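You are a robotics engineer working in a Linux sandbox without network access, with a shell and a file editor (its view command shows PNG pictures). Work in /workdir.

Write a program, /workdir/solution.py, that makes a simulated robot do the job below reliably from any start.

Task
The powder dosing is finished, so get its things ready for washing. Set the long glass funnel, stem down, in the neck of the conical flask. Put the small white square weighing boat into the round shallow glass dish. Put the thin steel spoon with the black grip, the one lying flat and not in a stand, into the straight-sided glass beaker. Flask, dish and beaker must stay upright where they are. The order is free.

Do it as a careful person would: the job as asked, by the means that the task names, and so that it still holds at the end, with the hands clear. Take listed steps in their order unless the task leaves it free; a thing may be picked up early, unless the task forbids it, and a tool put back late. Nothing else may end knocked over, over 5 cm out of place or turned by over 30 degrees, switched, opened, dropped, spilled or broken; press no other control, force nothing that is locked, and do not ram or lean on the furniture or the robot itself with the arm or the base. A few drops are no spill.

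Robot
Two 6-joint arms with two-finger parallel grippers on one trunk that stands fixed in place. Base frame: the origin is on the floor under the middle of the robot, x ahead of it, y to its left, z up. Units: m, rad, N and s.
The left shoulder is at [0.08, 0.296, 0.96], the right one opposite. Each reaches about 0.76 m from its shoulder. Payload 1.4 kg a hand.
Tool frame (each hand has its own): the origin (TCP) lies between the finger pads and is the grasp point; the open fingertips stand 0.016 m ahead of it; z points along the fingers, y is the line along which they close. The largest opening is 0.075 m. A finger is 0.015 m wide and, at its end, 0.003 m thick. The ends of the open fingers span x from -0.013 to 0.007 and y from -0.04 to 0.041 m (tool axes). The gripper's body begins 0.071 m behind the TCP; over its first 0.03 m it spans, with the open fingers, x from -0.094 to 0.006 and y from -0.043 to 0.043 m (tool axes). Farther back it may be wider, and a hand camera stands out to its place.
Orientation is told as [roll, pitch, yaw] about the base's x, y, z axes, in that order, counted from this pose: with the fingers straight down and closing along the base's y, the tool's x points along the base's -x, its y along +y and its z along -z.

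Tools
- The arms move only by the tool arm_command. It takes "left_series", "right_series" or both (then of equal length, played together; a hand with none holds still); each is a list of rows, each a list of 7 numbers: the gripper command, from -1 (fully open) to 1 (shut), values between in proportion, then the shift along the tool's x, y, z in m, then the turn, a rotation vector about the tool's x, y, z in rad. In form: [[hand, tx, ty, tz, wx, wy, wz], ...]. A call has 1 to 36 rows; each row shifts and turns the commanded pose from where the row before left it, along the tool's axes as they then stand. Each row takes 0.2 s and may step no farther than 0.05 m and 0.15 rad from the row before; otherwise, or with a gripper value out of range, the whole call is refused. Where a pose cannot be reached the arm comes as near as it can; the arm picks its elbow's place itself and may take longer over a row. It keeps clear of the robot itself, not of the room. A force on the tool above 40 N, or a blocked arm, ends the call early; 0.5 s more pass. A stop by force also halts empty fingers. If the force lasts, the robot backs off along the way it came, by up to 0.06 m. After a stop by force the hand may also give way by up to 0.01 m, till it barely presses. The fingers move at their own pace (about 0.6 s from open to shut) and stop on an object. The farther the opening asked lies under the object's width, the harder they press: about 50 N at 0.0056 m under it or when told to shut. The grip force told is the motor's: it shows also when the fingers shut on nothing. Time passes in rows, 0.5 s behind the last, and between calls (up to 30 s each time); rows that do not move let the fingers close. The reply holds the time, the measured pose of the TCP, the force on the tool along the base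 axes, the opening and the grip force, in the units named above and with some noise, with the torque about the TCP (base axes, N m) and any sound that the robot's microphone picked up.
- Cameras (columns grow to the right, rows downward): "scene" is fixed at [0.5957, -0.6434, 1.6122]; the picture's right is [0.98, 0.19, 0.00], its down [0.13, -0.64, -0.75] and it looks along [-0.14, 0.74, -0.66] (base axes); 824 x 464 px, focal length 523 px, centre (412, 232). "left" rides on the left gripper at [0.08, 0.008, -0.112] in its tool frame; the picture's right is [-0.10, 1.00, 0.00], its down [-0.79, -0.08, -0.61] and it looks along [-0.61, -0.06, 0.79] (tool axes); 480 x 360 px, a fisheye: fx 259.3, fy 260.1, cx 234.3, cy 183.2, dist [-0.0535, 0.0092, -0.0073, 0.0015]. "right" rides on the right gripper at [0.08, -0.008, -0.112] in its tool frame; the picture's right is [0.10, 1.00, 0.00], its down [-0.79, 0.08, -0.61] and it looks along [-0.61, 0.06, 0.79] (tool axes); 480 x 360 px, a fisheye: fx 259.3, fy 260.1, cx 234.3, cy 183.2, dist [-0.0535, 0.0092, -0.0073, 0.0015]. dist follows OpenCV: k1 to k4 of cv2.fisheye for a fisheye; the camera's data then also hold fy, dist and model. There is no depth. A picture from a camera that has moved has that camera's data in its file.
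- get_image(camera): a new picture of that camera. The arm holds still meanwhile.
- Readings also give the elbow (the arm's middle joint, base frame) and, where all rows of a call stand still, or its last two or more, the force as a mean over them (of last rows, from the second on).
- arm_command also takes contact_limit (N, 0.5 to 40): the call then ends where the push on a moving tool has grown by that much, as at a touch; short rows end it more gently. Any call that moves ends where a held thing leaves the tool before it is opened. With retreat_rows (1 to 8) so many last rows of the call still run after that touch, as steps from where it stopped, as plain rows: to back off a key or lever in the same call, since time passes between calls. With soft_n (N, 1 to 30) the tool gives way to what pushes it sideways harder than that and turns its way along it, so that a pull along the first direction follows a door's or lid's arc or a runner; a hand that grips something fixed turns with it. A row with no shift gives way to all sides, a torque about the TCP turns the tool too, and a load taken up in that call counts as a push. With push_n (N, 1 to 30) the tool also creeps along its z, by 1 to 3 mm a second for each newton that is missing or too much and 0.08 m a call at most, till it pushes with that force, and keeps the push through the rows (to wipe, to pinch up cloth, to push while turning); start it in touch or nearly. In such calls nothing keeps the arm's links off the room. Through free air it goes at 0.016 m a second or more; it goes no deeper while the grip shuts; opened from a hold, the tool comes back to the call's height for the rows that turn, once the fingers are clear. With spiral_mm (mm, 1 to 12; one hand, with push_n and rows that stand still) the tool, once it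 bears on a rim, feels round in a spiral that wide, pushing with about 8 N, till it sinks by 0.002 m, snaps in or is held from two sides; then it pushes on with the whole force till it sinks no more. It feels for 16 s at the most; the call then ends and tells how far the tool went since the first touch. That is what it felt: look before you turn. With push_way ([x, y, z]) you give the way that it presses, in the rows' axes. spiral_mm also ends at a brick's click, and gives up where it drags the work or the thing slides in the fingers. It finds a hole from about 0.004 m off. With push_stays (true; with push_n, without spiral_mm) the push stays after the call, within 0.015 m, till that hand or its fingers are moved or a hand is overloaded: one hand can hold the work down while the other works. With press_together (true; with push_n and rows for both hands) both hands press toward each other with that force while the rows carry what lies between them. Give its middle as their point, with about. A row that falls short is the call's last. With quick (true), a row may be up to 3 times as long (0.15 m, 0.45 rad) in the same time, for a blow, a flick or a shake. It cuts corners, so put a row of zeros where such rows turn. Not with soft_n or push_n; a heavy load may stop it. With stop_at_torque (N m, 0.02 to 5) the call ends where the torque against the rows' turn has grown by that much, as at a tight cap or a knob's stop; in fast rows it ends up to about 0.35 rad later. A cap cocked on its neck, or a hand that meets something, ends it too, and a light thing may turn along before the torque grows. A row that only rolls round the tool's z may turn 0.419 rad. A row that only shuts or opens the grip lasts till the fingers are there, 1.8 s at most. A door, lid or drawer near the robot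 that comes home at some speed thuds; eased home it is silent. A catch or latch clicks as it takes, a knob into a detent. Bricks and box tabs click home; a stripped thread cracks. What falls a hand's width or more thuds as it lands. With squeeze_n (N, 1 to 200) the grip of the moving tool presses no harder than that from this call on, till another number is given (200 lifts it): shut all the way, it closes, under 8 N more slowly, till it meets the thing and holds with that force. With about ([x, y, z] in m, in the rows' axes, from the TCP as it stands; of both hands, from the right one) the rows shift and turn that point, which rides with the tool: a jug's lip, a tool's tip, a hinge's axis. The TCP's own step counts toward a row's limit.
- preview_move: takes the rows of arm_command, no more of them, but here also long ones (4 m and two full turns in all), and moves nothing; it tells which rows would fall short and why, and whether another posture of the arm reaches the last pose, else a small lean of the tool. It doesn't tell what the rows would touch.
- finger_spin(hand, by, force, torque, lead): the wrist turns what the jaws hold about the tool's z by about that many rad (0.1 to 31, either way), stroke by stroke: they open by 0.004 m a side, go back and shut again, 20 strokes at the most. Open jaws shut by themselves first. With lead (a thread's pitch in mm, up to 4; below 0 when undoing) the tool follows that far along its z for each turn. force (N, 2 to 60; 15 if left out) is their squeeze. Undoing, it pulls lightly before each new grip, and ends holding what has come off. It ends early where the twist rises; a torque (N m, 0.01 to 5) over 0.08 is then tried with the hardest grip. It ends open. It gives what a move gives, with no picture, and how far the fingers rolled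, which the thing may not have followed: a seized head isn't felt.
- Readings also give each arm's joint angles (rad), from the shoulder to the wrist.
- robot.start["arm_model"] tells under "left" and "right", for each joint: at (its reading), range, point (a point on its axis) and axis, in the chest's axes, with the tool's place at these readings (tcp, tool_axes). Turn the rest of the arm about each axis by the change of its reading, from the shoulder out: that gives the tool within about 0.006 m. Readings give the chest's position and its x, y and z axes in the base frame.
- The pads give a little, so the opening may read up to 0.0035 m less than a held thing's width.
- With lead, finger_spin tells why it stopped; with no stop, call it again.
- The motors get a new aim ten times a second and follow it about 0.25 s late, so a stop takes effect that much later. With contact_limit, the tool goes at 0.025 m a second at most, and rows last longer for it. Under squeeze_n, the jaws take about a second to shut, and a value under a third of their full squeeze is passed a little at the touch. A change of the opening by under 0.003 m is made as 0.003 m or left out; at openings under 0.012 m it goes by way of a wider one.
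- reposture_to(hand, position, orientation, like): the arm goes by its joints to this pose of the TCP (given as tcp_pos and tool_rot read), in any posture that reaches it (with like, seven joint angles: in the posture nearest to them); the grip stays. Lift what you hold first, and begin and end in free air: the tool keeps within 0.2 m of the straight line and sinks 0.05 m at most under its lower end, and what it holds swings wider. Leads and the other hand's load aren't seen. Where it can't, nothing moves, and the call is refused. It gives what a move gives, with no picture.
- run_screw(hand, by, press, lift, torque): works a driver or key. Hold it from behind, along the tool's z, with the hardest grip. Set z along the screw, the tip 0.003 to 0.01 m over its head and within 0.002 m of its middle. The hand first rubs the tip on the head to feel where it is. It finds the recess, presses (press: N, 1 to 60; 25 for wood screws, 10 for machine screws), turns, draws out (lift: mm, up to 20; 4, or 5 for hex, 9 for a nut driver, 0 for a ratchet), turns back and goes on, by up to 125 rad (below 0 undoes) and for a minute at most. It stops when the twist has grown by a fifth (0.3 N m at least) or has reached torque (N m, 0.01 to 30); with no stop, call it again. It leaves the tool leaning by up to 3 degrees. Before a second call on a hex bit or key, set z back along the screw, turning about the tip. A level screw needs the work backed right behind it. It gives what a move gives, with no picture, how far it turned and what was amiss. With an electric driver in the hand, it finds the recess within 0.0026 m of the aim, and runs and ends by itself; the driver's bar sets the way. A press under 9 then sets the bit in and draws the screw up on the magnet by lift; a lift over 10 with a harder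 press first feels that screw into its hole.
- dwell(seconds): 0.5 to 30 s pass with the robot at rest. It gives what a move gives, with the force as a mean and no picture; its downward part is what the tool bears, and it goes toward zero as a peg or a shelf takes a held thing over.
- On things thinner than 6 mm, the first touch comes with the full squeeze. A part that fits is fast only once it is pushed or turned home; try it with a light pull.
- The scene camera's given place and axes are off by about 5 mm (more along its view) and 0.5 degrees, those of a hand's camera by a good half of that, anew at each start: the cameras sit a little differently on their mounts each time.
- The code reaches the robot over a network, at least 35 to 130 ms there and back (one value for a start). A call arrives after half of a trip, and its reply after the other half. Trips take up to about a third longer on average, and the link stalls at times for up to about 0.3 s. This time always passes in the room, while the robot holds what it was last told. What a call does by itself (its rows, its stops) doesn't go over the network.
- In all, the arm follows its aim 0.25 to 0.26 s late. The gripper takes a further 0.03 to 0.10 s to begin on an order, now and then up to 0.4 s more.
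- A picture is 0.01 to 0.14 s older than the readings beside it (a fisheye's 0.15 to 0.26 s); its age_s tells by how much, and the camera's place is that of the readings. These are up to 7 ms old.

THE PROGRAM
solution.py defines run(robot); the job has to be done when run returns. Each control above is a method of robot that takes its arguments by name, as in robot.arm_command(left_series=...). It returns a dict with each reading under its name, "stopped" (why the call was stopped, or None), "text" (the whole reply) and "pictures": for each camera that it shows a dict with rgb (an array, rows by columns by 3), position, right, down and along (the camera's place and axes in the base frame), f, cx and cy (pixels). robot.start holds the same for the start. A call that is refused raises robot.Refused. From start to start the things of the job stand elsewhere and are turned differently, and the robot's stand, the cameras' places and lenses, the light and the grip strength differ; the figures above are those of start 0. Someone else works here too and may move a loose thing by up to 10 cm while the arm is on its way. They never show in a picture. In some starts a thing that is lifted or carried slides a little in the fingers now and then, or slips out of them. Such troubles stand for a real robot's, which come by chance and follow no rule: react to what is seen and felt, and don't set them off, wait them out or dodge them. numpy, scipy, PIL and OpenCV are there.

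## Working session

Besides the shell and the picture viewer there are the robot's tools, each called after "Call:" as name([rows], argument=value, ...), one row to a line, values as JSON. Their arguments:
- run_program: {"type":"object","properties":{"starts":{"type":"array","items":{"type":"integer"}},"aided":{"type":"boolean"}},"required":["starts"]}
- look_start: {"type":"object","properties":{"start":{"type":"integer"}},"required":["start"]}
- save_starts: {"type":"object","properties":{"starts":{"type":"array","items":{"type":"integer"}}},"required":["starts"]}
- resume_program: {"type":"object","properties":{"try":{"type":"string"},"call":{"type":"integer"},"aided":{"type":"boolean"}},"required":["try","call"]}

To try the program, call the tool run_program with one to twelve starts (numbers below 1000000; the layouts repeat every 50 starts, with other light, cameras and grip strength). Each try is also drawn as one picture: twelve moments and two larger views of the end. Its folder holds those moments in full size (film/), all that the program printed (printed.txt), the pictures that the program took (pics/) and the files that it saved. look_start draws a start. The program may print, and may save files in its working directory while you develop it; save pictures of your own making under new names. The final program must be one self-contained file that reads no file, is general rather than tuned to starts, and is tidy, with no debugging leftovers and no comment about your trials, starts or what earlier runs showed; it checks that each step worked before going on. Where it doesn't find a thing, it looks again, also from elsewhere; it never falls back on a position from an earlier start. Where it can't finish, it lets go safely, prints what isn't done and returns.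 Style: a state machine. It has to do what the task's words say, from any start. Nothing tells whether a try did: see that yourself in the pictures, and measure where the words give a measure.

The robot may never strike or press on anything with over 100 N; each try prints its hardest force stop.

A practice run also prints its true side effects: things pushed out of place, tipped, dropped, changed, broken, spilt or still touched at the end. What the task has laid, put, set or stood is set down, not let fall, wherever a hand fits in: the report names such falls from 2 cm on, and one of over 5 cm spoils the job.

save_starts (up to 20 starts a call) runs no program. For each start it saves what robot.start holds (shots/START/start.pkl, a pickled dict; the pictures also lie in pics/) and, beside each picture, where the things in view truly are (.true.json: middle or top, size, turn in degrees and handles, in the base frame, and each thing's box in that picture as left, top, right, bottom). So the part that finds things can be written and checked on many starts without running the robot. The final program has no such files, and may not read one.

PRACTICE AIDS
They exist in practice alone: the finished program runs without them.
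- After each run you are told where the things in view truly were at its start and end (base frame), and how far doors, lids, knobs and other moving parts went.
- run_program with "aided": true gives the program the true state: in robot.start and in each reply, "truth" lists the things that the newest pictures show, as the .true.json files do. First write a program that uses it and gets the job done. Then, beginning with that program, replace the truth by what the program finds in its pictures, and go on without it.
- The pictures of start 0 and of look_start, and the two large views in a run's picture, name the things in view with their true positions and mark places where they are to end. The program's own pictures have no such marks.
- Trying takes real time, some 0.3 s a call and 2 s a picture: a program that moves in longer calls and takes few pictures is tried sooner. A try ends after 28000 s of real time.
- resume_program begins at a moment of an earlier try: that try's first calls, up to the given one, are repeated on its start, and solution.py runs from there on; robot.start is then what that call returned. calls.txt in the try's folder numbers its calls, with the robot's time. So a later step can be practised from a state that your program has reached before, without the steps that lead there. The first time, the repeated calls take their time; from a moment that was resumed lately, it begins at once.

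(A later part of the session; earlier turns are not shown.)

```bash
cd /workdir; cat parts/p5_task.py
```

```text
# ------------------------------------------------------------------------------------ moving

class Driver:
    """Moves the arms to true poses and takes the pictures."""

    LAG = np.array([0.17, 0.55, 0.4, 0.4, 0.25, 0.25]) * DEG      # how far friction keeps each joint behind its aim

    def __init__(self, robot, world, planner):
        self.robot, self.world, self.planner = robot, world, planner

    def look(self, *cameras):
        return self.world.study({camera: self.robot.get_image(camera=camera)["pictures"][camera] for camera in cameras})

    def send(self, arm, steps, **options):
        rows = [[float(arm.grip), *map(float, step)] for step in steps]
        reply = self.robot.arm_command(**{arm.hand + "_series": rows}, **options)
        for each in self.world.arms.values():
            each.read(reply)
        for thing in self.world.things.values():
            if thing.holder is arm:
                thing.loosen(SLIP[thing.name] * min(len(rows) / 60, 0.5))
        if reply["stopped"]:
            arm.lead = np.zeros(6)
            raise Trouble(f"the {arm.hand} arm stopped: {reply['stopped']}")

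    def play(self, arm, path, pace=1.0, rest=2):
        """Runs along a path of joint angles, easing in and out and leading by the joints' lag."""
        def steps_along(joints):
            poses = links(arm.hand, np.array(joints))[3]
            shift, axes = compose(inverse(pick_one(poses, slice(-1))), pick_one(poses, slice(1, None)))
            return np.hstack([shift, turn_of(axes)])

        effort = np.linalg.norm(steps_along(path).reshape(-1, 2, 3), axis=-1) / [0.028, 0.085]
        progress = np.r_[0, np.cumsum(effort.max(1) + 1e-9)]
        share = np.linspace(0, 1, int(1.3 * progress[-1] / pace) + 2)
        times = (share - 0.6 * np.sin(2 * np.pi * share) / (2 * np.pi)) * progress[-1]
        path = np.stack([np.interp(times, progress, angles) for angles in path.T], -1)
        aims = [path[0] + arm.lead]
        for joints, move in zip(path[1:], np.diff(path, axis=0)):
            arm.lead = np.clip(arm.lead + 1.5 * move, -self.LAG, self.LAG)
            aims.append(joints + arm.lead)
        steps = steps_along(aims + aims[-1:] * rest)
        for part in np.array_split(steps, (len(steps) - 1) // 36 + 1):
            self.send(arm, part)

    def follow(self, arm, path, pace=1.0, rest=2):
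        """Plays a path and tells whether the hand got on; if it is held up, it stops pushing."""
        self.play(arm, path, pace, rest)
        start, here, goal = links(arm.hand, np.array([path[0], arm.joints, path[-1]]))[3][0]
        short, come = np.linalg.norm([goal - here, here - start], axis=1)
        held_up = short > 0.03 or short > 0.007 and come < 0.2 * short
        PRINT("   short", round(1000 * short), round(1000 * come), "HELD" * int(held_up))
        if held_up:
            self.play(arm, np.linspace(path[-1], arm.joints, 5), pace)
        if held_up and short > 0.016:
            raise Trouble(f"the {arm.hand} arm is held up")
        return not held_up

    def join(self, arm, path):
        """The path, eased so that it begins where the arm is."""
        return path + np.linspace(1, 0, len(path))[:, None] * (arm.joints - path[0])

    def travel(self, arm, pose, pace=1.0):
        """Goes to a pose by any free path."""
        joints, room = arm.solve(pose)
        if room < -0.003:
            raise Trouble(f"the {arm.hand} arm does not reach")
        path = self.planner.route(arm, joints)
        halt = max(np.flatnonzero(path[:, 2] > 0.8), default=0)
        if halt > 3 and joints[2] < 0.7:              # an elbow that overshoots its straight position stays locked
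            self.follow(arm, path[:halt + 1], pace)
            path = self.join(arm, path[halt:])
        self.follow(arm, path, pace)

    def glide(self, arm, pose, pace=0.4):
        """Goes straight to a pose near by; tells whether the hand got on."""
        poses = twisted(arm.pose(), np.linspace(0, 1, 9)[:, None] * twist_between(arm.pose(), pose))
        return self.follow(arm, np.clip(self.join(arm, arm.solve(poses)[0]), JOINT_LOW, JOINT_HIGH), pace, 3)

    def miss(self, arm, pose, point):
        """How far a point that rides with the tool is from where this pose would put it."""
        return apply(arm.pose()[1] - pose[1], point) + arm.pose()[0] - pose[0]

    def settle(self, arm, pose, point=np.zeros(3), within=0.0015):
        """Glides to a pose, and again while a point that rides with the tool is not there and nothing is in the way."""
        for _ in range(3):
            askew = np.linalg.norm(twist_between(arm.pose(), pose)[3:])
            there = np.linalg.norm(self.miss(arm, pose, point) / within) <= 1 and askew <= 1.5 * DEG
            if there or not self.glide(arm, pose):
                return

    def open_to(self, arm, opening):
        arm.grip = 1 - 2 * opening / OPEN
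        self.send(arm, np.zeros((2, 6)))

    def shut(self, arm, force):
        arm.grip = 1.0
        self.send(arm, np.zeros((8, 6)), squeeze_n=force)

    def park(self, arm):
        """Takes an empty hand out of the way and opens it."""
        pose = np.array([0.3, 0.3 * SIDE[arm.hand], 1.12]), tool_axes(0.0, 35 * DEG)
        if np.linalg.norm(arm.pose()[0] - pose[0]) > 0.04:
            self.travel(arm, pose)
        if arm.grip > -1:
            self.open_to(arm, OPEN)


# ----------------------------------------------------------------------------- state machine

SQUEEZE = {"boat": 3, "spoon": 25, "funnel": 25}
FLOOR = {"boat": 0.018, "spoon": 0.04, "funnel": 0.05}        # how far off the middle a lower end in its vessel may seem
VIEWPOINTS = ((0.40, 0.30, 1.09, 0, 25), (0.46, 0.15, 1.11, -20, 30), (0.46, 0.05, 1.11, -30, 38),
              (0.36, 0.38, 1.08, 15, 20), (0.34, 0.12, 1.07, -25, 15))        # x, y, z, yaw, tilt of the left hand
GRASPS, SETBACKS, CARRIES = 10, 14, 5                         # the most for each thing; for each grasp


class State(enum.Enum):
    RAISE = "lift the hands over the bench"
    SURVEY = "find all things"
    CHOOSE = "pick the next thing, the hand and the grip"
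    PREPARE = "set the other hand to watch the vessel"
    APPROACH = "bring the hand over the thing"
    GRASP = "take hold of the thing"
    LIFT = "lift the thing"
    CARRY = "bring the thing over its vessel"
    ALIGN = "line the thing up with the vessel's mouth"
    LOWER = "lower the thing in"
    RELEASE = "let go and draw back"
    CHECK = "see that the thing is in"
    LAY_DOWN = "lay the thing on the bench for a new grip"
    RECOVER = "get clear after a step that failed"
    FINISH = "check the whole job"
    DONE = "nothing more to do"


class Task:
    """Each state has a method of the same name that returns the next state or raises Trouble."""

    def __init__(self, robot):
        self.robot, self.world = robot, World(robot)
        self.planner = Planner(self.world)
        self.driver = Driver(robot, self.world, self.planner)
        self.done, self.failures = set(), []
        self.grasps, self.setbacks, self.carries = collections.Counter(), collections.Counter(), 0
        self.thing = self.vessel = self.arm = self.helper = None      # the work in hand
        self.part = self.grip = self.way = None                       # its plan; with no way, it is only laid anew
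        self.posted, self.posts = False, []                           # whether the helper watches, and from where it did

    def run(self):
        state = State.RAISE
        while state is not State.DONE:
            try:
                STEP_NOTE(self, state)
                state = getattr(self, "do_" + state.name.lower())()
            except (Trouble, self.robot.Refused, np.linalg.LinAlgError) as trouble:
                print(f"Could not {state.value}: {trouble}")
                PRINT("TROUBLE", trouble)
                self.failures.append(state)
                self.setbacks[self.thing] += 1
                state = State.RECOVER if self.setbacks[self.thing] < SETBACKS + 6 else State.DONE
        for name, vessel in VESSEL.items():
            print(f"The {name} is in the {vessel}." if name in self.done else
                  f"NOT DONE: the {name} has not been seen in the {vessel}.")

    # What the states share.

    def watch(self, thing, *cameras):
        """Looks till the thing shows at rest, or has twice not shown."""
        unseen = 0
        for _ in range(10):
            before = thing.pose()
            self.driver.look(*cameras)
            unseen += not thing.seen()
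            if unseen == 2 or thing.seen() and not differs(before, thing.pose(), 0.005, 4 * DEG):
                return

    def holding(self):
        return self.arm.grip == 1 and self.arm.opening > 0.6 * WIDTH[self.part]

    def check_hold(self):
        if not self.holding():
            raise Trouble(f"the {self.thing.name} has left the fingers")

    def grasp_pose(self):
        return compose(self.thing.pose(), self.grip)

    def lowered(self, depth):
        grip = inverse(self.thing.seat()) if self.thing.holder is self.arm else self.grip
        return lowering(self.thing.name, grip, self.vessel.pose()[0], self.way, depth)

    def low_end(self):
        """The held thing's lower end, in the tool frame."""
        return compose(self.thing.seat(), (-LOW_END[self.thing.name] * UP, np.eye(3)))[0]

    def is_in(self, thing):
        """Whether the newest pictures show a thing with its lower end on its vessel's floor."""
        vessel = self.world.things[VESSEL[thing.name]]
        if not (thing.seen() and vessel.known):
            return False
        end = compose(thing.pose(), (-LOW_END[thing.name] * UP, np.eye(3)))[0] - vessel.pose()[0]
        upright = thing.pose()[1][2, 2] > 0.7
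        return upright and end[2] < 0.018 and np.hypot(*end[:2]) < FLOOR[thing.name]

    def post_helper(self, farthest, *poses):
        """Brings the free hand to where it sees the vessel's mouth from the side, clear of the
        working hand's way through these poses and into the vessel."""
        arm, last = self.arm, self.lowered(1)
        stops = [arm.solve(pose)[0] for pose in (*poses, self.lowered(0), last, withdrawn(self.thing.name, last))]
        postures = np.vstack([arm.joints] + [np.linspace(a, b, 3) for a, b in itertools.pairwise(stops)])
        mouth = self.vessel.pose()[0] + (PROFILES[self.vessel.name][-1].imag + 0.02) * UP
        swept = np.vstack(arm.balls(postures, OPEN))
        pose = self.planner.lookout(self.helper, mouth, last[1][:, 1], swept, self.posts, farthest)
        if pose is not None:
            self.posts.append(pose[0])
            self.driver.travel(self.helper, pose)
            self.posted = True

    def park_helper(self):
        self.posted = False
        self.driver.park(self.helper)

    def park_both(self):
        self.posted = False
        stuck = self.failures.count(State.RECOVER) % 2 == 1           # then the other arm may be in the way
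        for arm in sorted(self.world.arms.values(), key=lambda arm: (arm is self.arm) != stuck):
            self.driver.park(arm)

    # The states.

    def do_raise(self):
        pictures = self.robot.start["pictures"]
        self.world.study({"scene": pictures["scene"]})
        for arm in self.world.arms.values():
            self.world.calibrate_mount(arm, pictures[arm.hand])
            position = arm.pose()[0]
            if position[2] < 1.0:
                self.driver.glide(arm, shifted(arm.pose(), (1.0 - position[2]) * UP), 1.0)
            high = [(np.array([0.3, 0.3 * SIDE[arm.hand], z]), tool_axes(0.0, tilt * DEG))
                    for z, tilt in ((1.05, 15), (1.12, 35))]
            self.driver.follow(arm, np.vstack([np.linspace(a, b, 8) for a, b in itertools.pairwise(
                [arm.joints] + [arm.solve(pose)[0] for pose in high])]))
        return State.SURVEY

    def do_survey(self):
        things = self.world.things.values()
        self.driver.look("scene", *SIDE)
        for (x, y, z, yaw, tilt), arm in itertools.product(VIEWPOINTS, self.world.arms.values()):
            if not any(thing.sought for thing in things):
                break
            side = SIDE[arm.hand]
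            pose = np.array([x, y * side, z]), tool_axes(yaw * side * DEG, tilt * DEG)
            self.driver.park(self.planner.other(arm))
            if self.planner.margin(arm, pose, OPEN) > 0.01:
                self.driver.travel(arm, pose)
                self.driver.look(arm.hand, "scene")
        for thing in things:
            thing.sought = not thing.known
        return State.CHOOSE

    def do_choose(self):
        self.done.update(name for name in VESSEL if self.is_in(self.world.things[name]))
        self.park_both()
        for name in VESSEL:
            thing, vessel = self.world.things[name], self.world.things[VESSEL[name]]
            located = thing.known and vessel.known and (thing.holder is None or thing.seen())
            if name in self.done or not located or self.grasps[thing] >= GRASPS or self.setbacks[thing] >= SETBACKS:
                continue
            (margin, arm, self.grip, self.way), self.part = self.planner.taking(name, thing.pose()), name
            PRINT(name, margin, arm and arm.hand)
            if margin < ENOUGH and thing.fallen and name in STEM:
                other = self.planner.relaying(thing)
                PRINT("relay", other[0], other[2] and other[2][0], other[2] and compose(thing.pose(), other[2])[1][:, 2])
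                if other[0] > margin + ENOUGH:
                    (margin, arm, self.grip), self.part, self.way = other, STEM[name], None
            if margin > -ENOUGH:
                self.grasps[thing] += 1
                self.thing, self.vessel, self.arm, self.helper = thing, vessel, arm, self.planner.other(arm)
                return State.APPROACH if self.way is None else State.PREPARE
        return State.FINISH

    def do_prepare(self):
        self.carries, self.posts = 0, []
        scene, = self.driver.look("scene")
        self.thing.backdrop = scene.gray, scene.usable
        if self.thing.name != "boat":
            self.post_helper(0.45, above(self.grasp_pose(), 0.09), self.grasp_pose())
            self.driver.look(self.helper.hand)
        return State.APPROACH

    def do_approach(self):
        arm, thing = self.arm, self.thing
        wide, planned = WIDE[self.part], self.grasp_pose()
        thing.witnesses.discard(arm.hand)
        for height in (0.09, 0.035):
            pose = above(self.grasp_pose(), height)
            if height > 0.05 and self.planner.margin(arm, pose, wide) < 0.01:
                continue
            if height < 0.05 or self.planner.margin(arm, pose, OPEN) < 0.015:
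                self.driver.open_to(arm, wide)
            self.driver.travel(arm, pose)
            self.watch(thing, "scene", arm.hand)
            if not thing.seen():
                thing.lose()
                raise Trouble(f"the {thing.name} is not there")
            if differs(planned, self.grasp_pose(), 0.025, 10 * DEG):
                return State.CHOOSE
        if arm.hand not in thing.witnesses and self.setbacks[thing] < 4:
            thing.sought, thing.witnesses = True, set()
            raise Trouble(f"the {thing.name} does not show under the hand")
        return State.GRASP

    def do_grasp(self):
        arm, thing = self.arm, self.thing
        if self.planner.grasping(arm, thing.name, self.part, self.grasp_pose()) < -2 * ENOUGH:
            return State.CHOOSE
        for share in (0.5, 0.1):
            planned = self.grasp_pose()
            self.driver.glide(arm, twisted(planned, share * twist_between(planned, above(planned))))
            self.watch(thing, arm.hand)
            if not thing.seen():
                self.driver.look("scene", arm.hand)
            if thing.missed() or differs(planned, self.grasp_pose(), 0.01, 8 * DEG):
                raise Trouble(f"the {thing.name} is not between the fingers")
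        self.driver.settle(arm, self.grasp_pose(), FINGERTIP)
        self.driver.shut(arm, SQUEEZE[thing.name])
        if not self.holding() or arm.opening > WIDTH[self.part] + 0.003:
            raise Trouble(f"the fingers did not close on the {thing.name} as planned")
        thing.attach(arm, squared(self.part, compose(inverse(arm.pose()), thing.pose())),
                     spread([0.002, 0.0008, 0.002], np.array([1.5, 2, 1.5]) * DEG))
        return State.LIFT

    def do_lift(self):
        self.driver.glide(self.arm, above(self.arm.pose(), 0.02))
        self.check_hold()
        return State.CARRY

    def do_carry(self):
        arm, name, grip = self.arm, self.thing.name, inverse(self.thing.seat())
        self.carries += 1
        if self.way is None or self.carries > CARRIES or self.setbacks[self.thing] >= SETBACKS:
            return State.LAY_DOWN
        worth, margin, self.way = self.planner.placing(arm, name, grip)
        if self.posted and self.planner.placing(arm, name, grip, NOBODY)[0] > worth + ENOUGH:
            self.park_helper()
            _, margin, self.way = self.planner.placing(arm, name, grip)
        PRINT(margin, self.way)
        if margin < -ENOUGH:
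            return State.LAY_DOWN
        pose = shifted(self.lowered(0), 0.025 * UP)
        if name == "boat" or arm.solve(pose)[1] < 0.003:
            pose = shifted(self.lowered(0), 0.01 * UP)
        self.driver.travel(arm, pose, 0.8)
        return State.ALIGN

    def do_align(self):
        arm, thing, vessel = self.arm, self.thing, self.vessel
        planned = self.lowered(0)
        if not self.posted and (thing.name != "boat" or self.carries > 1):
            self.post_helper(0.6)
        for _ in range(5):
            self.check_hold()
            self.watch(vessel, *[self.helper.hand] * self.posted, "scene", arm.hand)
            for each in [vessel] + [thing] * (thing.name != "boat"):
                if each.missed() or not each.seen() and self.carries < 3:       # out of all sight, it goes by the grip
                    raise Trouble(f"the {each.name} does not show")
            aim = self.lowered(0)
            if differs(planned, aim, 0.03, 8 * DEG):
                return State.CARRY
            off = self.driver.miss(arm, aim, self.low_end())
            if np.hypot(*off[:2]) < 0.004 and abs(off[2]) < 0.015 and not differs(aim, arm.pose(), 0.02, 3 * DEG):
                return State.LOWER
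            self.driver.settle(arm, aim, self.low_end(), np.array([0.002, 0.002, 0.006]))
        raise Trouble(f"the {thing.name} does not come to rest over the {vessel.name}")

    def do_lower(self):
        arm, name = self.arm, self.thing.name
        for depth in {"boat": (0.75,), "spoon": (0.4, 0.85), "funnel": (0.2, 0.55, 0.9)}[name]:
            self.driver.glide(arm, self.lowered(depth))
            self.check_hold()
            planned = self.vessel.pose()
            self.driver.look(self.helper.hand if self.posted else arm.hand)
            if differs(planned, self.vessel.pose(), 0.008, np.pi):
                raise Trouble(f"the {self.vessel.name} has moved")
        self.driver.settle(arm, self.lowered(1), self.low_end(), np.array([0.002, 0.002, 0.003]))
        return State.RELEASE

    def do_release(self):
        arm, thing, name = self.arm, self.thing, self.thing.name
        seat = compose(inverse(self.vessel.pose()), compose(self.lowered(1), thing.seat()))
        if name == "funnel":
            seat, doubt = ((FUNNEL_STEM + 0.004) * UP, np.eye(3)), spread([0.006, 0.006, 0.003], [4 * DEG, 4 * DEG, 0])
        elif name == "spoon":
            doubt = spread([0.01, 0.01, 0.005], [10 * DEG, 10 * DEG, 20 * DEG])
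        else:
            seat = np.r_[seat[0][:2], 0.004], spin(2, yaw_of(seat))
            doubt = spread([0.005, 0.005, 0.001], [0, 0, 6 * DEG])
        thing.attach(self.vessel, seat, doubt)
        for opening in (0.013, 0.017, 0.021, 0.025, 0.029) if name == "funnel" else ():
            self.driver.open_to(arm, opening)              # the cone sinks between the fingers step by step
        self.driver.open_to(arm, LOOSE[name])
        self.driver.glide(arm, withdrawn(name, arm.pose()))
        return State.CHECK

    def do_check(self):
        thing = self.thing
        self.driver.look("scene", self.helper.hand, self.arm.hand)
        if not self.is_in(thing):
            self.park_both()
            thing.loosen(thing.doubt)
            self.driver.look("scene", *SIDE)
        PRINT(thing.sightings, thing.seat()[0])
        if not self.is_in(thing):
            thing.sought = thing.fallen = True
            raise Trouble(f"the {thing.name} does not show in the {self.vessel.name}")
        return State.CHOOSE

    def do_lay_down(self):
        arm, thing = self.arm, self.thing
        self.park_helper()
        self.driver.look("scene", self.helper.hand)
        _, margin, pose = self.planner.laying(arm, thing.name, self.part, inverse(thing.seat()))
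        PRINT(margin, pose[0], pose[1][:, 2])
        if margin < -2 * ENOUGH:
            raise Trouble(f"no free place for the {thing.name}")
        self.driver.travel(arm, above(pose), 0.8)
        self.driver.settle(arm, pose, FINGERTIP, 0.003)
        self.driver.open_to(arm, WIDE[self.part])
        thing.lose()
        thing.fallen = True
        self.driver.glide(arm, above(arm.pose(), 0.06))
        return State.SURVEY

    def do_recover(self):
        arm, thing, failed = self.arm, self.thing, self.failures[-1]
        if failed in (State.RECOVER, State.LAY_DOWN):                 # what seems to be in the way may be elsewhere
            self.driver.look("scene", *SIDE)
        if self.failures[-3:] == [State.RECOVER] * 3:
            low = min(self.world.arms.values(), key=lambda each: each.pose()[0][2])
            self.driver.glide(low, above(low.pose(), 0.03))
        if arm is not None and thing.holder is arm:
            self.driver.shut(arm, SQUEEZE[thing.name])
            if self.holding():
                if failed is State.LOWER:
                    self.driver.glide(arm, shifted(arm.pose(), (self.lowered(0)[0][2] - arm.pose()[0][2]) * UP))
                self.park_helper()
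                return State.CARRY
            if failed in (State.ALIGN, State.LOWER):
                return State.RELEASE
            thing.lose()
        if failed in (State.GRASP, State.LIFT, State.CARRY, State.LAY_DOWN):
            thing.fallen = True
            self.driver.open_to(arm, WIDE[self.part])
            if arm.pose()[0][2] < BENCH + 0.08:
                self.driver.glide(arm, above(arm.pose()))
        self.park_both()
        return State.SURVEY

    def do_finish(self):
        self.park_both()
        self.driver.look("scene", *SIDE)
        placed_things = [self.world.things[name] for name in sorted(self.done)]
        for thing in placed_things:
            thing.sought = thing.missed()
        if any(thing.sought for thing in placed_things):
            self.driver.look("scene", *SIDE)
        for thing in placed_things:
            if thing.seen() and not self.is_in(thing):
                self.done.remove(thing.name)
                raise Trouble(f"the {thing.name} is no longer in the {VESSEL[thing.name]}")
        self.done.update(name for name in VESSEL if self.is_in(self.world.things[name]))
        return State.DONE


def run(robot):
    Task(robot).run()


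def PRINT(*a): pass
def STEP_NOTE(*a): pass
```

```bash
cd /workdir; cat parts/p0_head.py parts/p4_plan.py
```

```text
"""Gets the powder dosing things ready for washing.

The funnel goes stem down into the flask, the weighing boat into the dish and the spoon into
the beaker. Things are found by matching their outlines in the pictures, the same outlines tell
where the hands truly are, and every move is checked for reach and clearance before it is made.
"""
import collections
import contextlib
import copy
import enum
import itertools

import cv2
import numpy as np
from scipy.spatial.transform import Rotation

BENCH = 0.91                                  # height of the bench top
UP = np.array([0.0, 0.0, 1.0])
SIDE = {"left": 1, "right": -1}
DEG = np.pi / 180


# ---------------------------------------------------------------------------------- geometry

def turn(vector):
    """Rotation matrices of rotation vectors (any leading shape)."""
    vector = np.asarray(vector, float)
    return Rotation.from_rotvec(vector.reshape(-1, 3)).as_matrix().reshape(vector.shape + (3,))


def turn_of(matrix):
    return Rotation.from_matrix(matrix).as_rotvec()


def spin(axis, angle):
    """Rotation matrices about base axis 0, 1 or 2."""
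    angle = np.asarray(angle, float)
    i, j = (axis + 1) % 3, (axis + 2) % 3
    out = np.zeros(angle.shape + (3, 3))
    out[..., axis, axis] = 1
    out[..., i, i] = out[..., j, j] = np.cos(angle)
    out[..., j, i] = np.sin(angle)
    out[..., i, j] = -out[..., j, i]
    return out


def apply(matrix, vector):
    return np.einsum("...ij,...j->...i", matrix, vector)


def unit(vector):
    return vector / (np.linalg.norm(vector, axis=-1, keepdims=True) + 1e-12)


def compose(a, b):
    """Poses are pairs (position, rotation); this is pose b, given in frame a."""
    return a[0] + apply(a[1], b[0]), a[1] @ b[1]


def inverse(a):
    back = np.swapaxes(a[1], -1, -2)
    return -apply(back, a[0]), back


def shifted(pose, by):
    return pose[0] + by, pose[1]


def twisted(pose, twist):
    """The pose moved by twist[:3] and turned about its own origin by twist[3:] (base axes)."""
    return pose[0] + twist[..., :3], turn(twist[..., 3:]) @ pose[1]


def twist_between(a, b):
    return np.r_[b[0] - a[0], turn_of(b[1] @ a[1].T)]


def differs(a, b, shift, angle):
    twist = twist_between(a, b)
    return np.linalg.norm(twist[:3]) > shift or np.linalg.norm(twist[3:]) > angle


def spread(shift, angle):
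    """Uncertainty of a pose, as a twist of standard deviations."""
    return np.r_[np.broadcast_to(shift, 3), np.broadcast_to(angle, 3)]


# ---------------------------------------------------------------------------------- planning

PROFILES = {                                  # shells about each thing's z: radius + 1j * height
    "beaker": np.array([0.036, 0.036 + 0.095j]),
    "flask": np.array([0.042, 0.042 + 0.01j, 0.0165 + 0.107j, 0.0175 + 0.145j]),
    "dish": np.array([0.044, 0.044 + 0.014j]),
    "funnel": np.array([0.004 - 0.142j, 0.004, 0.045 + 0.094j, 0.094j]),
    "spoon": np.array([0.006 - 0.112j, 0.003 - 0.014j, 0.02 - 0.013j, 0.02 + 0.013j, 0.013j]),
    "boat": np.array([0.03, 0.03 + 0.01j, 0.01j])}
LOAD_BALLS = {
    "funnel": np.vstack([beads([0, 0, -0.138, 0.004], [0, 0, 0, 0.005], 11),
                         beads([0, 0, 0.02, 0.013], [0, 0, 0.065, 0.03], 3),
                         np.c_[ring(0.037, 0.087, 10, LINE)[0], np.full(10, 0.009)]]),
    "spoon": np.vstack([beads([0, 0, -0.106, 0.006], [0, 0, -0.025, 0.004], 7), [[0, 0, 0, 0.016]]]),
    "boat": np.c_[ring(0.024, 0.005, 8, LINE)[0], np.full(8, 0.005)]}
WIDTH = {"boat": 0.045, "spoon": 0.032, "rod": 0.0014, "funnel": 0.0095}    # of the parts that are gripped
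WIDE = {"boat": 0.07, "spoon": 0.052, "rod": 0.022, "funnel": 0.036}        # opening on the way to them
LOOSE = {"boat": 0.054, "spoon": 0.05, "funnel": 0.05}                      # and after letting go
STEM = {"spoon": "rod", "funnel": "funnel"}                                 # the parts that are round
FINGERTIP = np.array([0.006, 0, 0.018])
STEM_GRIP = 0.014                             # below the funnel's cone
LOW_END = {"boat": 0.0, "spoon": SPOON_LENGTH, "funnel": FUNNEL_STEM}
ENOUGH, PLENTY = 0.002, 0.02                  # margins of reach and clearance
NOBODY = np.zeros((0, 4))                     # no balls of another arm to keep clear of


class Trouble(Exception):
    """A step could not be done, or did not work."""


def pick_one(poses, index):
    return poses[0][index], poses[1][index]


def worth_of(margin):
    """The last millimetres of a margin count most."""
    return margin - 3 * np.maximum(0.008 - margin, 0)


def grid(*ranges):
    return [values.ravel() for values in np.meshgrid(*ranges)]


def grips(name):
    """Ways to take a thing: tool poses in its frame, and what each costs over the best way."""
    if name == "boat":
        side, tilt = grid(np.arange(4) * 90, np.arange(20, 53, 4))
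        axes = tool_axes(side * DEG, tilt * DEG)
        return (0.002 * UP - axes @ FINGERTIP, axes), 1e-4 * np.abs(tilt - 30)
    if name == "spoon":
        skew, roll, tilt = grid((-8, 0, 8), (-14, -7, 0, 7, 14), np.arange(3, 37, 3))
        axes = spin(0, skew * DEG) @ spin(2, roll * DEG) @ spin(1, (90 - tilt) * DEG)
        tips = np.stack([SPOON_GRIP[0] - 0.0035 - 0.0004 * np.abs(roll), 0 * tilt, 0.0003 * tilt], -1)
        return (tips - axes @ FINGERTIP, axes), 1e-4 * (np.abs(tilt - 15) + 5 * np.abs(roll) + 4 * np.abs(skew))
    roll, tilt = grid(np.arange(-45, 46, 15), np.arange(5, 31, 5))
    axes = spin(2, roll * DEG) @ spin(1, (90 - tilt) * DEG)
    return (-STEM_GRIP * UP - axes @ [-0.002, 0, 0.003], axes), 1e-4 * (np.abs(tilt - 15) + 0.7 * np.abs(roll))


def stem_grips(name):
    """Ways to take a fallen spoon by its rod or a funnel by its stem, each from all sides: tool
    poses [way, side] in the thing's frame, and their costs."""
    places, tilts, depth = {"spoon": ((-0.04, -0.052, -0.064), np.arange(-40, 41, 20), 0.01),
                            "funnel": ((-0.017, -0.032, -0.047), (6, 14, 22, 30), 0.004)}[name]
    ways = np.array([way for way in itertools.product(places, tilts, (0, 180)) if way[1] >= 0 or way[2]])
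    place, tilt, flip = ways.T[..., None]
    axes = spin(2, np.arange(0, 360, 15) * DEG) @ spin(0, flip * DEG) @ spin(1, (90 - tilt) * DEG)
    return (place[..., None] * UP - axes @ [-0.002, 0, depth], axes), 0.1 * (places[0] - place)


def roll_of(grip):
    """From which side, about the thing's z, the fingers come."""
    return np.arctan2(grip[1][1, 2], grip[1][0, 2])


def squared(part, seat):
    """A thing's pose in the tool frame once the closing fingers have centred and aligned it."""
    across = unit(seat[1][1] * [1, 1, 0]) if part in STEM.values() else np.rint(seat[1][1])
    return seat[0] * [1, 0, 1], turn(np.cross(seat[1] @ across, [0, 1, 0])) @ seat[1]


def above(grasp, height=0.035):
    """A pose from which the hand looks at a thing and goes down to it."""
    return shifted(grasp, height * UP - 0.025 * grasp[1][..., 2])


def lowering(name, grip, vessel, way, depth):
    """Tool poses that hold a thing over (depth 0) or down in (depth 1) its vessel.

    way holds the fingers' heading, how far the thing's top leans that way, and how much the
    last pose is eased (0 to 1) for an arm that is short of room."""
    heading, lean, ease, depth = np.broadcast_arrays(*np.moveaxis(way, -1, 0), depth)
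    if name == "funnel":                                              # it turns about the middle of the neck
        lean = lean * (1 - 0.8 * depth)
        ahead, height = 0 * depth, FLASK_HEIGHT - 0.01 + 0 * depth
        along = (1 - depth) * (FUNNEL_STEM + 0.022) + depth * (STEM_GRIP + 0.023)
    elif name == "spoon":                                             # the grip has to end inside the rim
        ahead, along = -depth * (0.005 + 0.05 * np.sin(lean)), SPOON_LENGTH + 0 * depth
        height = (1 - depth) * (BEAKER_HEIGHT + 0.02) + depth * (0.008 + 0.008 * ease)
    else:
        ahead, along, height = -0.006 * ease, 0 * depth, 0.0075 - 0.02 * np.sin(lean) + 0.03 * (1 - depth)
    facing = spin(2, heading)
    axes = facing @ spin(1, lean) @ spin(2, -roll_of(grip))
    position = vessel + ahead[..., None] * facing[..., 0] + height[..., None] * UP + along[..., None] * axes[..., 2]
    return compose((position, axes), grip)


def withdrawn(name, pose):
    """Where the hand goes when it has let go."""
    back, up = {"boat": (0.02, 0.045), "spoon": (0.06, 0.02), "funnel": (0.07, 0.015)}[name]
    way = pose[1][..., 2] if name == "boat" else unit(pose[1][..., 2] * [1, 1, 0])
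    return shifted(pose, up * UP - back * way)


class Planner:
    """Finds poses and paths that the arms reach and that touch nothing."""

    def __init__(self, world):
        self.world = world

    def other(self, arm):
        return next(other for other in self.world.arms.values() if other is not arm)

    def load_of(self, arm):
        return next(((thing.name, thing.seat()) for thing in self.world.things.values() if thing.holder is arm), None)

    def clearance(self, arm, joints, opening, load=None, work=(), others=None, beyond=0.01):
        """The least gap at each posture. The fingers and the load may come near the things named in work."""
        balls, tool = arm.balls(joints, opening), arm.frames(joints)[3]
        leeway = 0.014 * bool(work) * (np.linalg.norm(balls[..., :3] - tool[0][..., None, :], axis=-1) < 0.055)
        own = balls.shape[-2]
        if load:
            balls = np.concatenate([balls, placed(compose(tool, load[1]), LOAD_BALLS[load[0]])], -2)
        points = balls[..., :3]
        gaps = points[..., 2] - BENCH + bool(work) * (np.arange(balls.shape[-2]) >= own)
        gaps[..., :own] += leeway
        free_to = np.full(gaps.shape, 0.585)          # the bench is taken to be free only up to the job's things
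        for thing in self.world.things.values():
            if not thing.known:
                continue
            profile, (position, axes) = PROFILES[thing.name], thing.bed if thing.holder else thing.pose()
            far = max((position[0] + axes[0, 2] * profile.imag + profile.real * np.hypot(*axes[0, :2]))) + 0.025
            free_to = np.maximum(free_to, far - 1.2 * np.maximum(np.abs(points[..., 1] - position[1]) - 0.05, 0))
            if work[:1] == (thing.name,) or isinstance(thing.holder, Arm):
                continue
            position, axes = thing.pose()
            count = own if thing.name in work else None
            local = (points[..., :count, :] - position) @ axes
            flat = (np.hypot(local[..., 0], local[..., 1]) + 1j * local[..., 2])[..., None] - profile[:-1]
            steps = np.diff(profile)
            apart = np.abs(flat - np.clip((flat / steps).real, 0, 1) * steps).min(-1)
            gaps[..., :count] = np.minimum(gaps[..., :count], apart + (leeway if count else 0))
        gaps = np.minimum(gaps, free_to + beyond - points[..., 0])
        if others is None:
            others = self.other(arm).balls(self.other(arm).joints, OPEN)
        flat = points.reshape(-1, 3)
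        for ball in others[(np.abs(others[:, :3] - np.clip(others[:, :3], flat.min(0), flat.max(0))) < 0.1).all(1)]:
            gaps = np.minimum(gaps, np.linalg.norm(points - ball[:3], axis=-1) - ball[3] - 0.015)
        return (gaps - balls[..., 3]).min(-1)

    def margin(self, arm, poses, opening, load=None, work=(), others=None):
        """The lesser of reach and clearance at each tool pose, up to PLENTY."""
        joints, room = arm.solve(poses)
        room = np.array(np.minimum(room, PLENTY))
        near = room > -0.005
        if near.any():
            room[near] = np.minimum(room[near], self.clearance(arm, joints[near], opening, load, work, others))
        return room

    def placing(self, arm, name, grip, others=None):
        """The best way to put a thing, held so, into its vessel: worth, margin and way."""
        vessel = self.world.things[VESSEL[name]].pose()[0]
        straight = np.arctan2(*(vessel - arm_root(arm.hand))[1::-1])
        leans = np.array({"boat": [0, -5], "spoon": [16, 19, 22], "funnel": [0, -5, -10]}[name])
        swing, lean, ease = grid(np.arange(-60, 61, 10), leans, [0] if name == "funnel" else [0, 0.5, 1])
        ways, work = np.stack([straight + swing * DEG, lean * DEG, ease], -1), (name, VESSEL[name])
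        last = lowering(name, grip, vessel, ways, 1)
        margin = np.minimum(*(self.margin(arm, pose, LOOSE[name], None, work, others)
                              for pose in (last, withdrawn(name, last))))
        cost = 4e-5 * np.abs(swing) + 4e-4 * np.abs(lean - leans[0]) + 0.005 * ease
        best = np.argsort(cost - worth_of(margin))[:20]
        poses = lowering(name, grip, vessel, ways[best, None], np.array([0, 0.4, 0.8, 1]))
        margin = np.minimum(margin[best], self.margin(arm, poses, WIDTH[name], (name, inverse(grip)), work, others).min(1))
        worth = worth_of(margin) - cost[best]
        return worth.max(), margin[worth.argmax()], ways[best[worth.argmax()]]

    def grasping(self, arm, name, part, grasps, others=None):
        """The margin of grasps on the way down and while the fingers close."""
        stages = [(above(grasps), WIDE[part])] + [(grasps, opening) for opening in np.linspace(WIDE[part], WIDTH[part], 3)]
        return np.min([self.margin(arm, poses, opening, None, (name,), others) for poses, opening in stages], 0)

    def taking(self, name, pose):
        """The best hand and grip for taking a thing and putting it into its vessel: margin, arm, grip, way."""
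        ways, costs = grips(name)
        grasps, best = compose(pose, ways), (-np.inf, -np.inf, None, None, None)
        for arm in self.world.arms.values():
            margins = self.grasping(arm, name, name, grasps, NOBODY)
            worths = worth_of(margins) - 0.002 * np.abs(arm.solve(grasps)[0][:, 5])
            for k in np.argsort(costs - worths):
                if worths[k] - costs[k] > best[0] and margins[k] > -0.005:
                    grip = inverse(squared(name, inverse(pick_one(ways, k))))
                    worth, margin, way = self.placing(arm, name, grip, NOBODY)
                    worth = min(worths[k], worth) + 0.1 * (worths[k] + worth - 2 * PLENTY) - costs[k]
                    if worth > best[0]:
                        best = worth, min(margins[k], margin), arm, pick_one(ways, k), way
        return best[1:]

    def laying(self, arm, name, part, grip, others=None, floor=-np.inf):
        """The best place to lay a thing, held so, for a new grip: worth (if over floor), margin and tool pose."""
        here = self.world.things[name].pose()[0]
        x, y, yaw = grid((0.41, 0.45, 0.49), np.clip(here[1], -0.3, 0.3) + np.arange(-0.16, 0.17, 0.04),
                         np.arange(-120, 121, 15) * DEG)
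        places = resting(POSTURES[name][0], x + LOW_END[name] * np.maximum(np.cos(yaw), 0), y, yaw)
        poses = compose(shifted(places, (0.004 if part == "rod" else 0.002) * UP),
                        compose((np.zeros(3), spin(2, -roll_of(grip))), grip))
        margin = np.minimum(*(self.margin(arm, each, WIDE[part], (name, inverse(grip)), (name,), others)
                              for each in (poses, above(poses))))
        worths = worth_of(margin) - 0.008 * np.abs(yaw) - 0.02 * np.linalg.norm(places[0] - here, axis=1)
        best = floor, -np.inf, None
        for k in np.argsort(-worths)[:5]:
            if worths[k] > best[0]:
                worth = worths[k] + np.clip(self.taking(name, pick_one(places, k))[0] - 0.012, -0.02, 0)
                if worth > best[0]:
                    best = worth, margin[k], pick_one(poses, k)
        return best

    def relaying(self, thing):
        """The best hand and grip for taking a fallen spoon or funnel only to lay it anew: margin, arm, grip."""
        name, part = thing.name, STEM[thing.name]
        ways, costs = stem_grips(name)
        grasps, best = compose(thing.pose(), ways), (-np.inf, -np.inf, None, None)
        for arm in self.world.arms.values():
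            lowest = (placed(grasps, hand_balls(arm.hand, WIDE[part])) @ [0, 0, 1, -1]).min(-1)
            margins = np.where(lowest > BENCH - 0.001, self.grasping(arm, name, part, grasps, NOBODY), -1)
            worths = worth_of(margins) - costs - 0.008 * np.abs(grasps[1][..., 2, 1])
            for way in np.argsort(-worths.max(1)):
                k = way, worths[way].argmax()
                if margins[k] > -ENOUGH and worths[k] + PLENTY > best[0]:
                    worth, margin, pose = self.laying(arm, name, part, pick_one(ways, k), NOBODY, best[0] - worths[k])
                    if pose is not None:
                        best = worths[k] + worth, min(margins[k], margin), arm, pick_one(ways, k)
        return best[1:]

    def lookout(self, arm, point, along, others, used, farthest):
        """A pose from which this arm's camera sees a point from near by, if possible along a given
        line and away from the used places; or None."""
        straight = np.arctan2(*(point - arm_root(arm.hand))[1::-1])
        swing, tilt, distance = grid(np.arange(-45, 46, 15), np.arange(35, 66, 10), (0.2, 0.25, 0.3, 0.36, 0.43, 0.5, 0.58))
        axes = tool_axes(straight + swing * DEG, tilt * DEG)
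        eye = point - distance[:, None] * (axes @ [-0.35, 0, 0.94])
        poses = eye - axes @ arm.mount[0], axes
        sight = point + np.linspace(0.3, 1, 12)[:, None, None] * (eye - point)
        free = (np.linalg.norm(sight[..., None, :] - others[:, :3], axis=-1) - others[:, 3]).min((0, 2))
        margin = self.margin(arm, poses, OPEN, others=others + [0, 0, 0, 0.02])
        worth = margin + 0.5 * np.minimum(free, 0.04) - 0.1 * distance + 0.015 * np.abs(unit(point - eye) @ along)
        worth -= sum(0.02 * (np.linalg.norm(poses[0] - place, axis=1) < 0.08) for place in used)
        worth = np.where((margin > 0.012) & (distance <= farthest), worth, -1)
        return pick_one(poses, worth.argmax()) if worth.max() > -1 else None

    def route(self, arm, goal):
        """A smooth path of joint angles to the goal that keeps its distance from everything."""
        share = np.linspace(0, 1, 31)[:, None]
        line = arm.joints + share * (goal - arm.joints)
        bulges = np.hstack([6.75 * share * (1 - share) ** 2, 6.75 * share ** 2 * (1 - share)])
        load, opening = self.load_of(arm), arm.opening
        plenty, beyond = (0.024, 0.024) if load and load[0] == "boat" else (0.035, 0.01)
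        ends = self.clearance(arm, line[[0, -1]], opening, load)
        wanted, least = (np.minimum(ends + slope * np.hstack([share, 1 - share]), most).min(1)
                         for slope, most in ((0.15, plenty), (0.1, 0.009)))
        lift = joints_for(arm.hand, shifted(links(arm.hand, line[[0, -1]])[3], 0.005 * UP))[0] - line[[0, -1]]
        bends, clear = np.arange(16)[:, None, None] * np.clip(lift, -0.04, 0.04), 0
        low = np.minimum(JOINT_LOW + [0.03, 0.03, 0.4, 0.03, 0.03, 0.03], line)      # the elbow stays well bent
        for sigma in (0.04, 0.1, 0.2, 0.15, 0.1, 0.06, 0.06, 0.3, 0.2, 0.15, 0.1, 0.06, 0.04, 0):
            paths = np.clip(line + bulges @ bends, low, np.maximum(JOINT_HIGH - 0.03, line))
            lack = np.maximum(wanted[1::2] - self.clearance(arm, paths[:, 1::2], opening, load, beyond=beyond), 0)
            height = links(arm.hand, paths)[3][0][..., 2].mean(1) * bool(load)          # a load is carried low
            k = (lack.max(1) + lack.mean(1) + 0.004 * np.square(bends).sum((1, 2)) + 0.2 * height).argmin()
            path, clear = paths[k], clear + (lack[k].max() < 0.008)
            if clear == 2 or not bends[k].any() and clear:
                break
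            scatter = sigma * self.world.rng.normal(size=(32, 2, 6)) * [0.6, 1, 1, 1, 0.5, 0.5]
            bends = np.vstack([bends[k] * np.linspace(0.4, 1, 4)[:, None, None], bends[k] + scatter])
        if (self.clearance(arm, path, opening, load, beyond=beyond) < least - 0.003).any():
            raise Trouble(f"no free path for the {arm.hand} arm")
        return path
```

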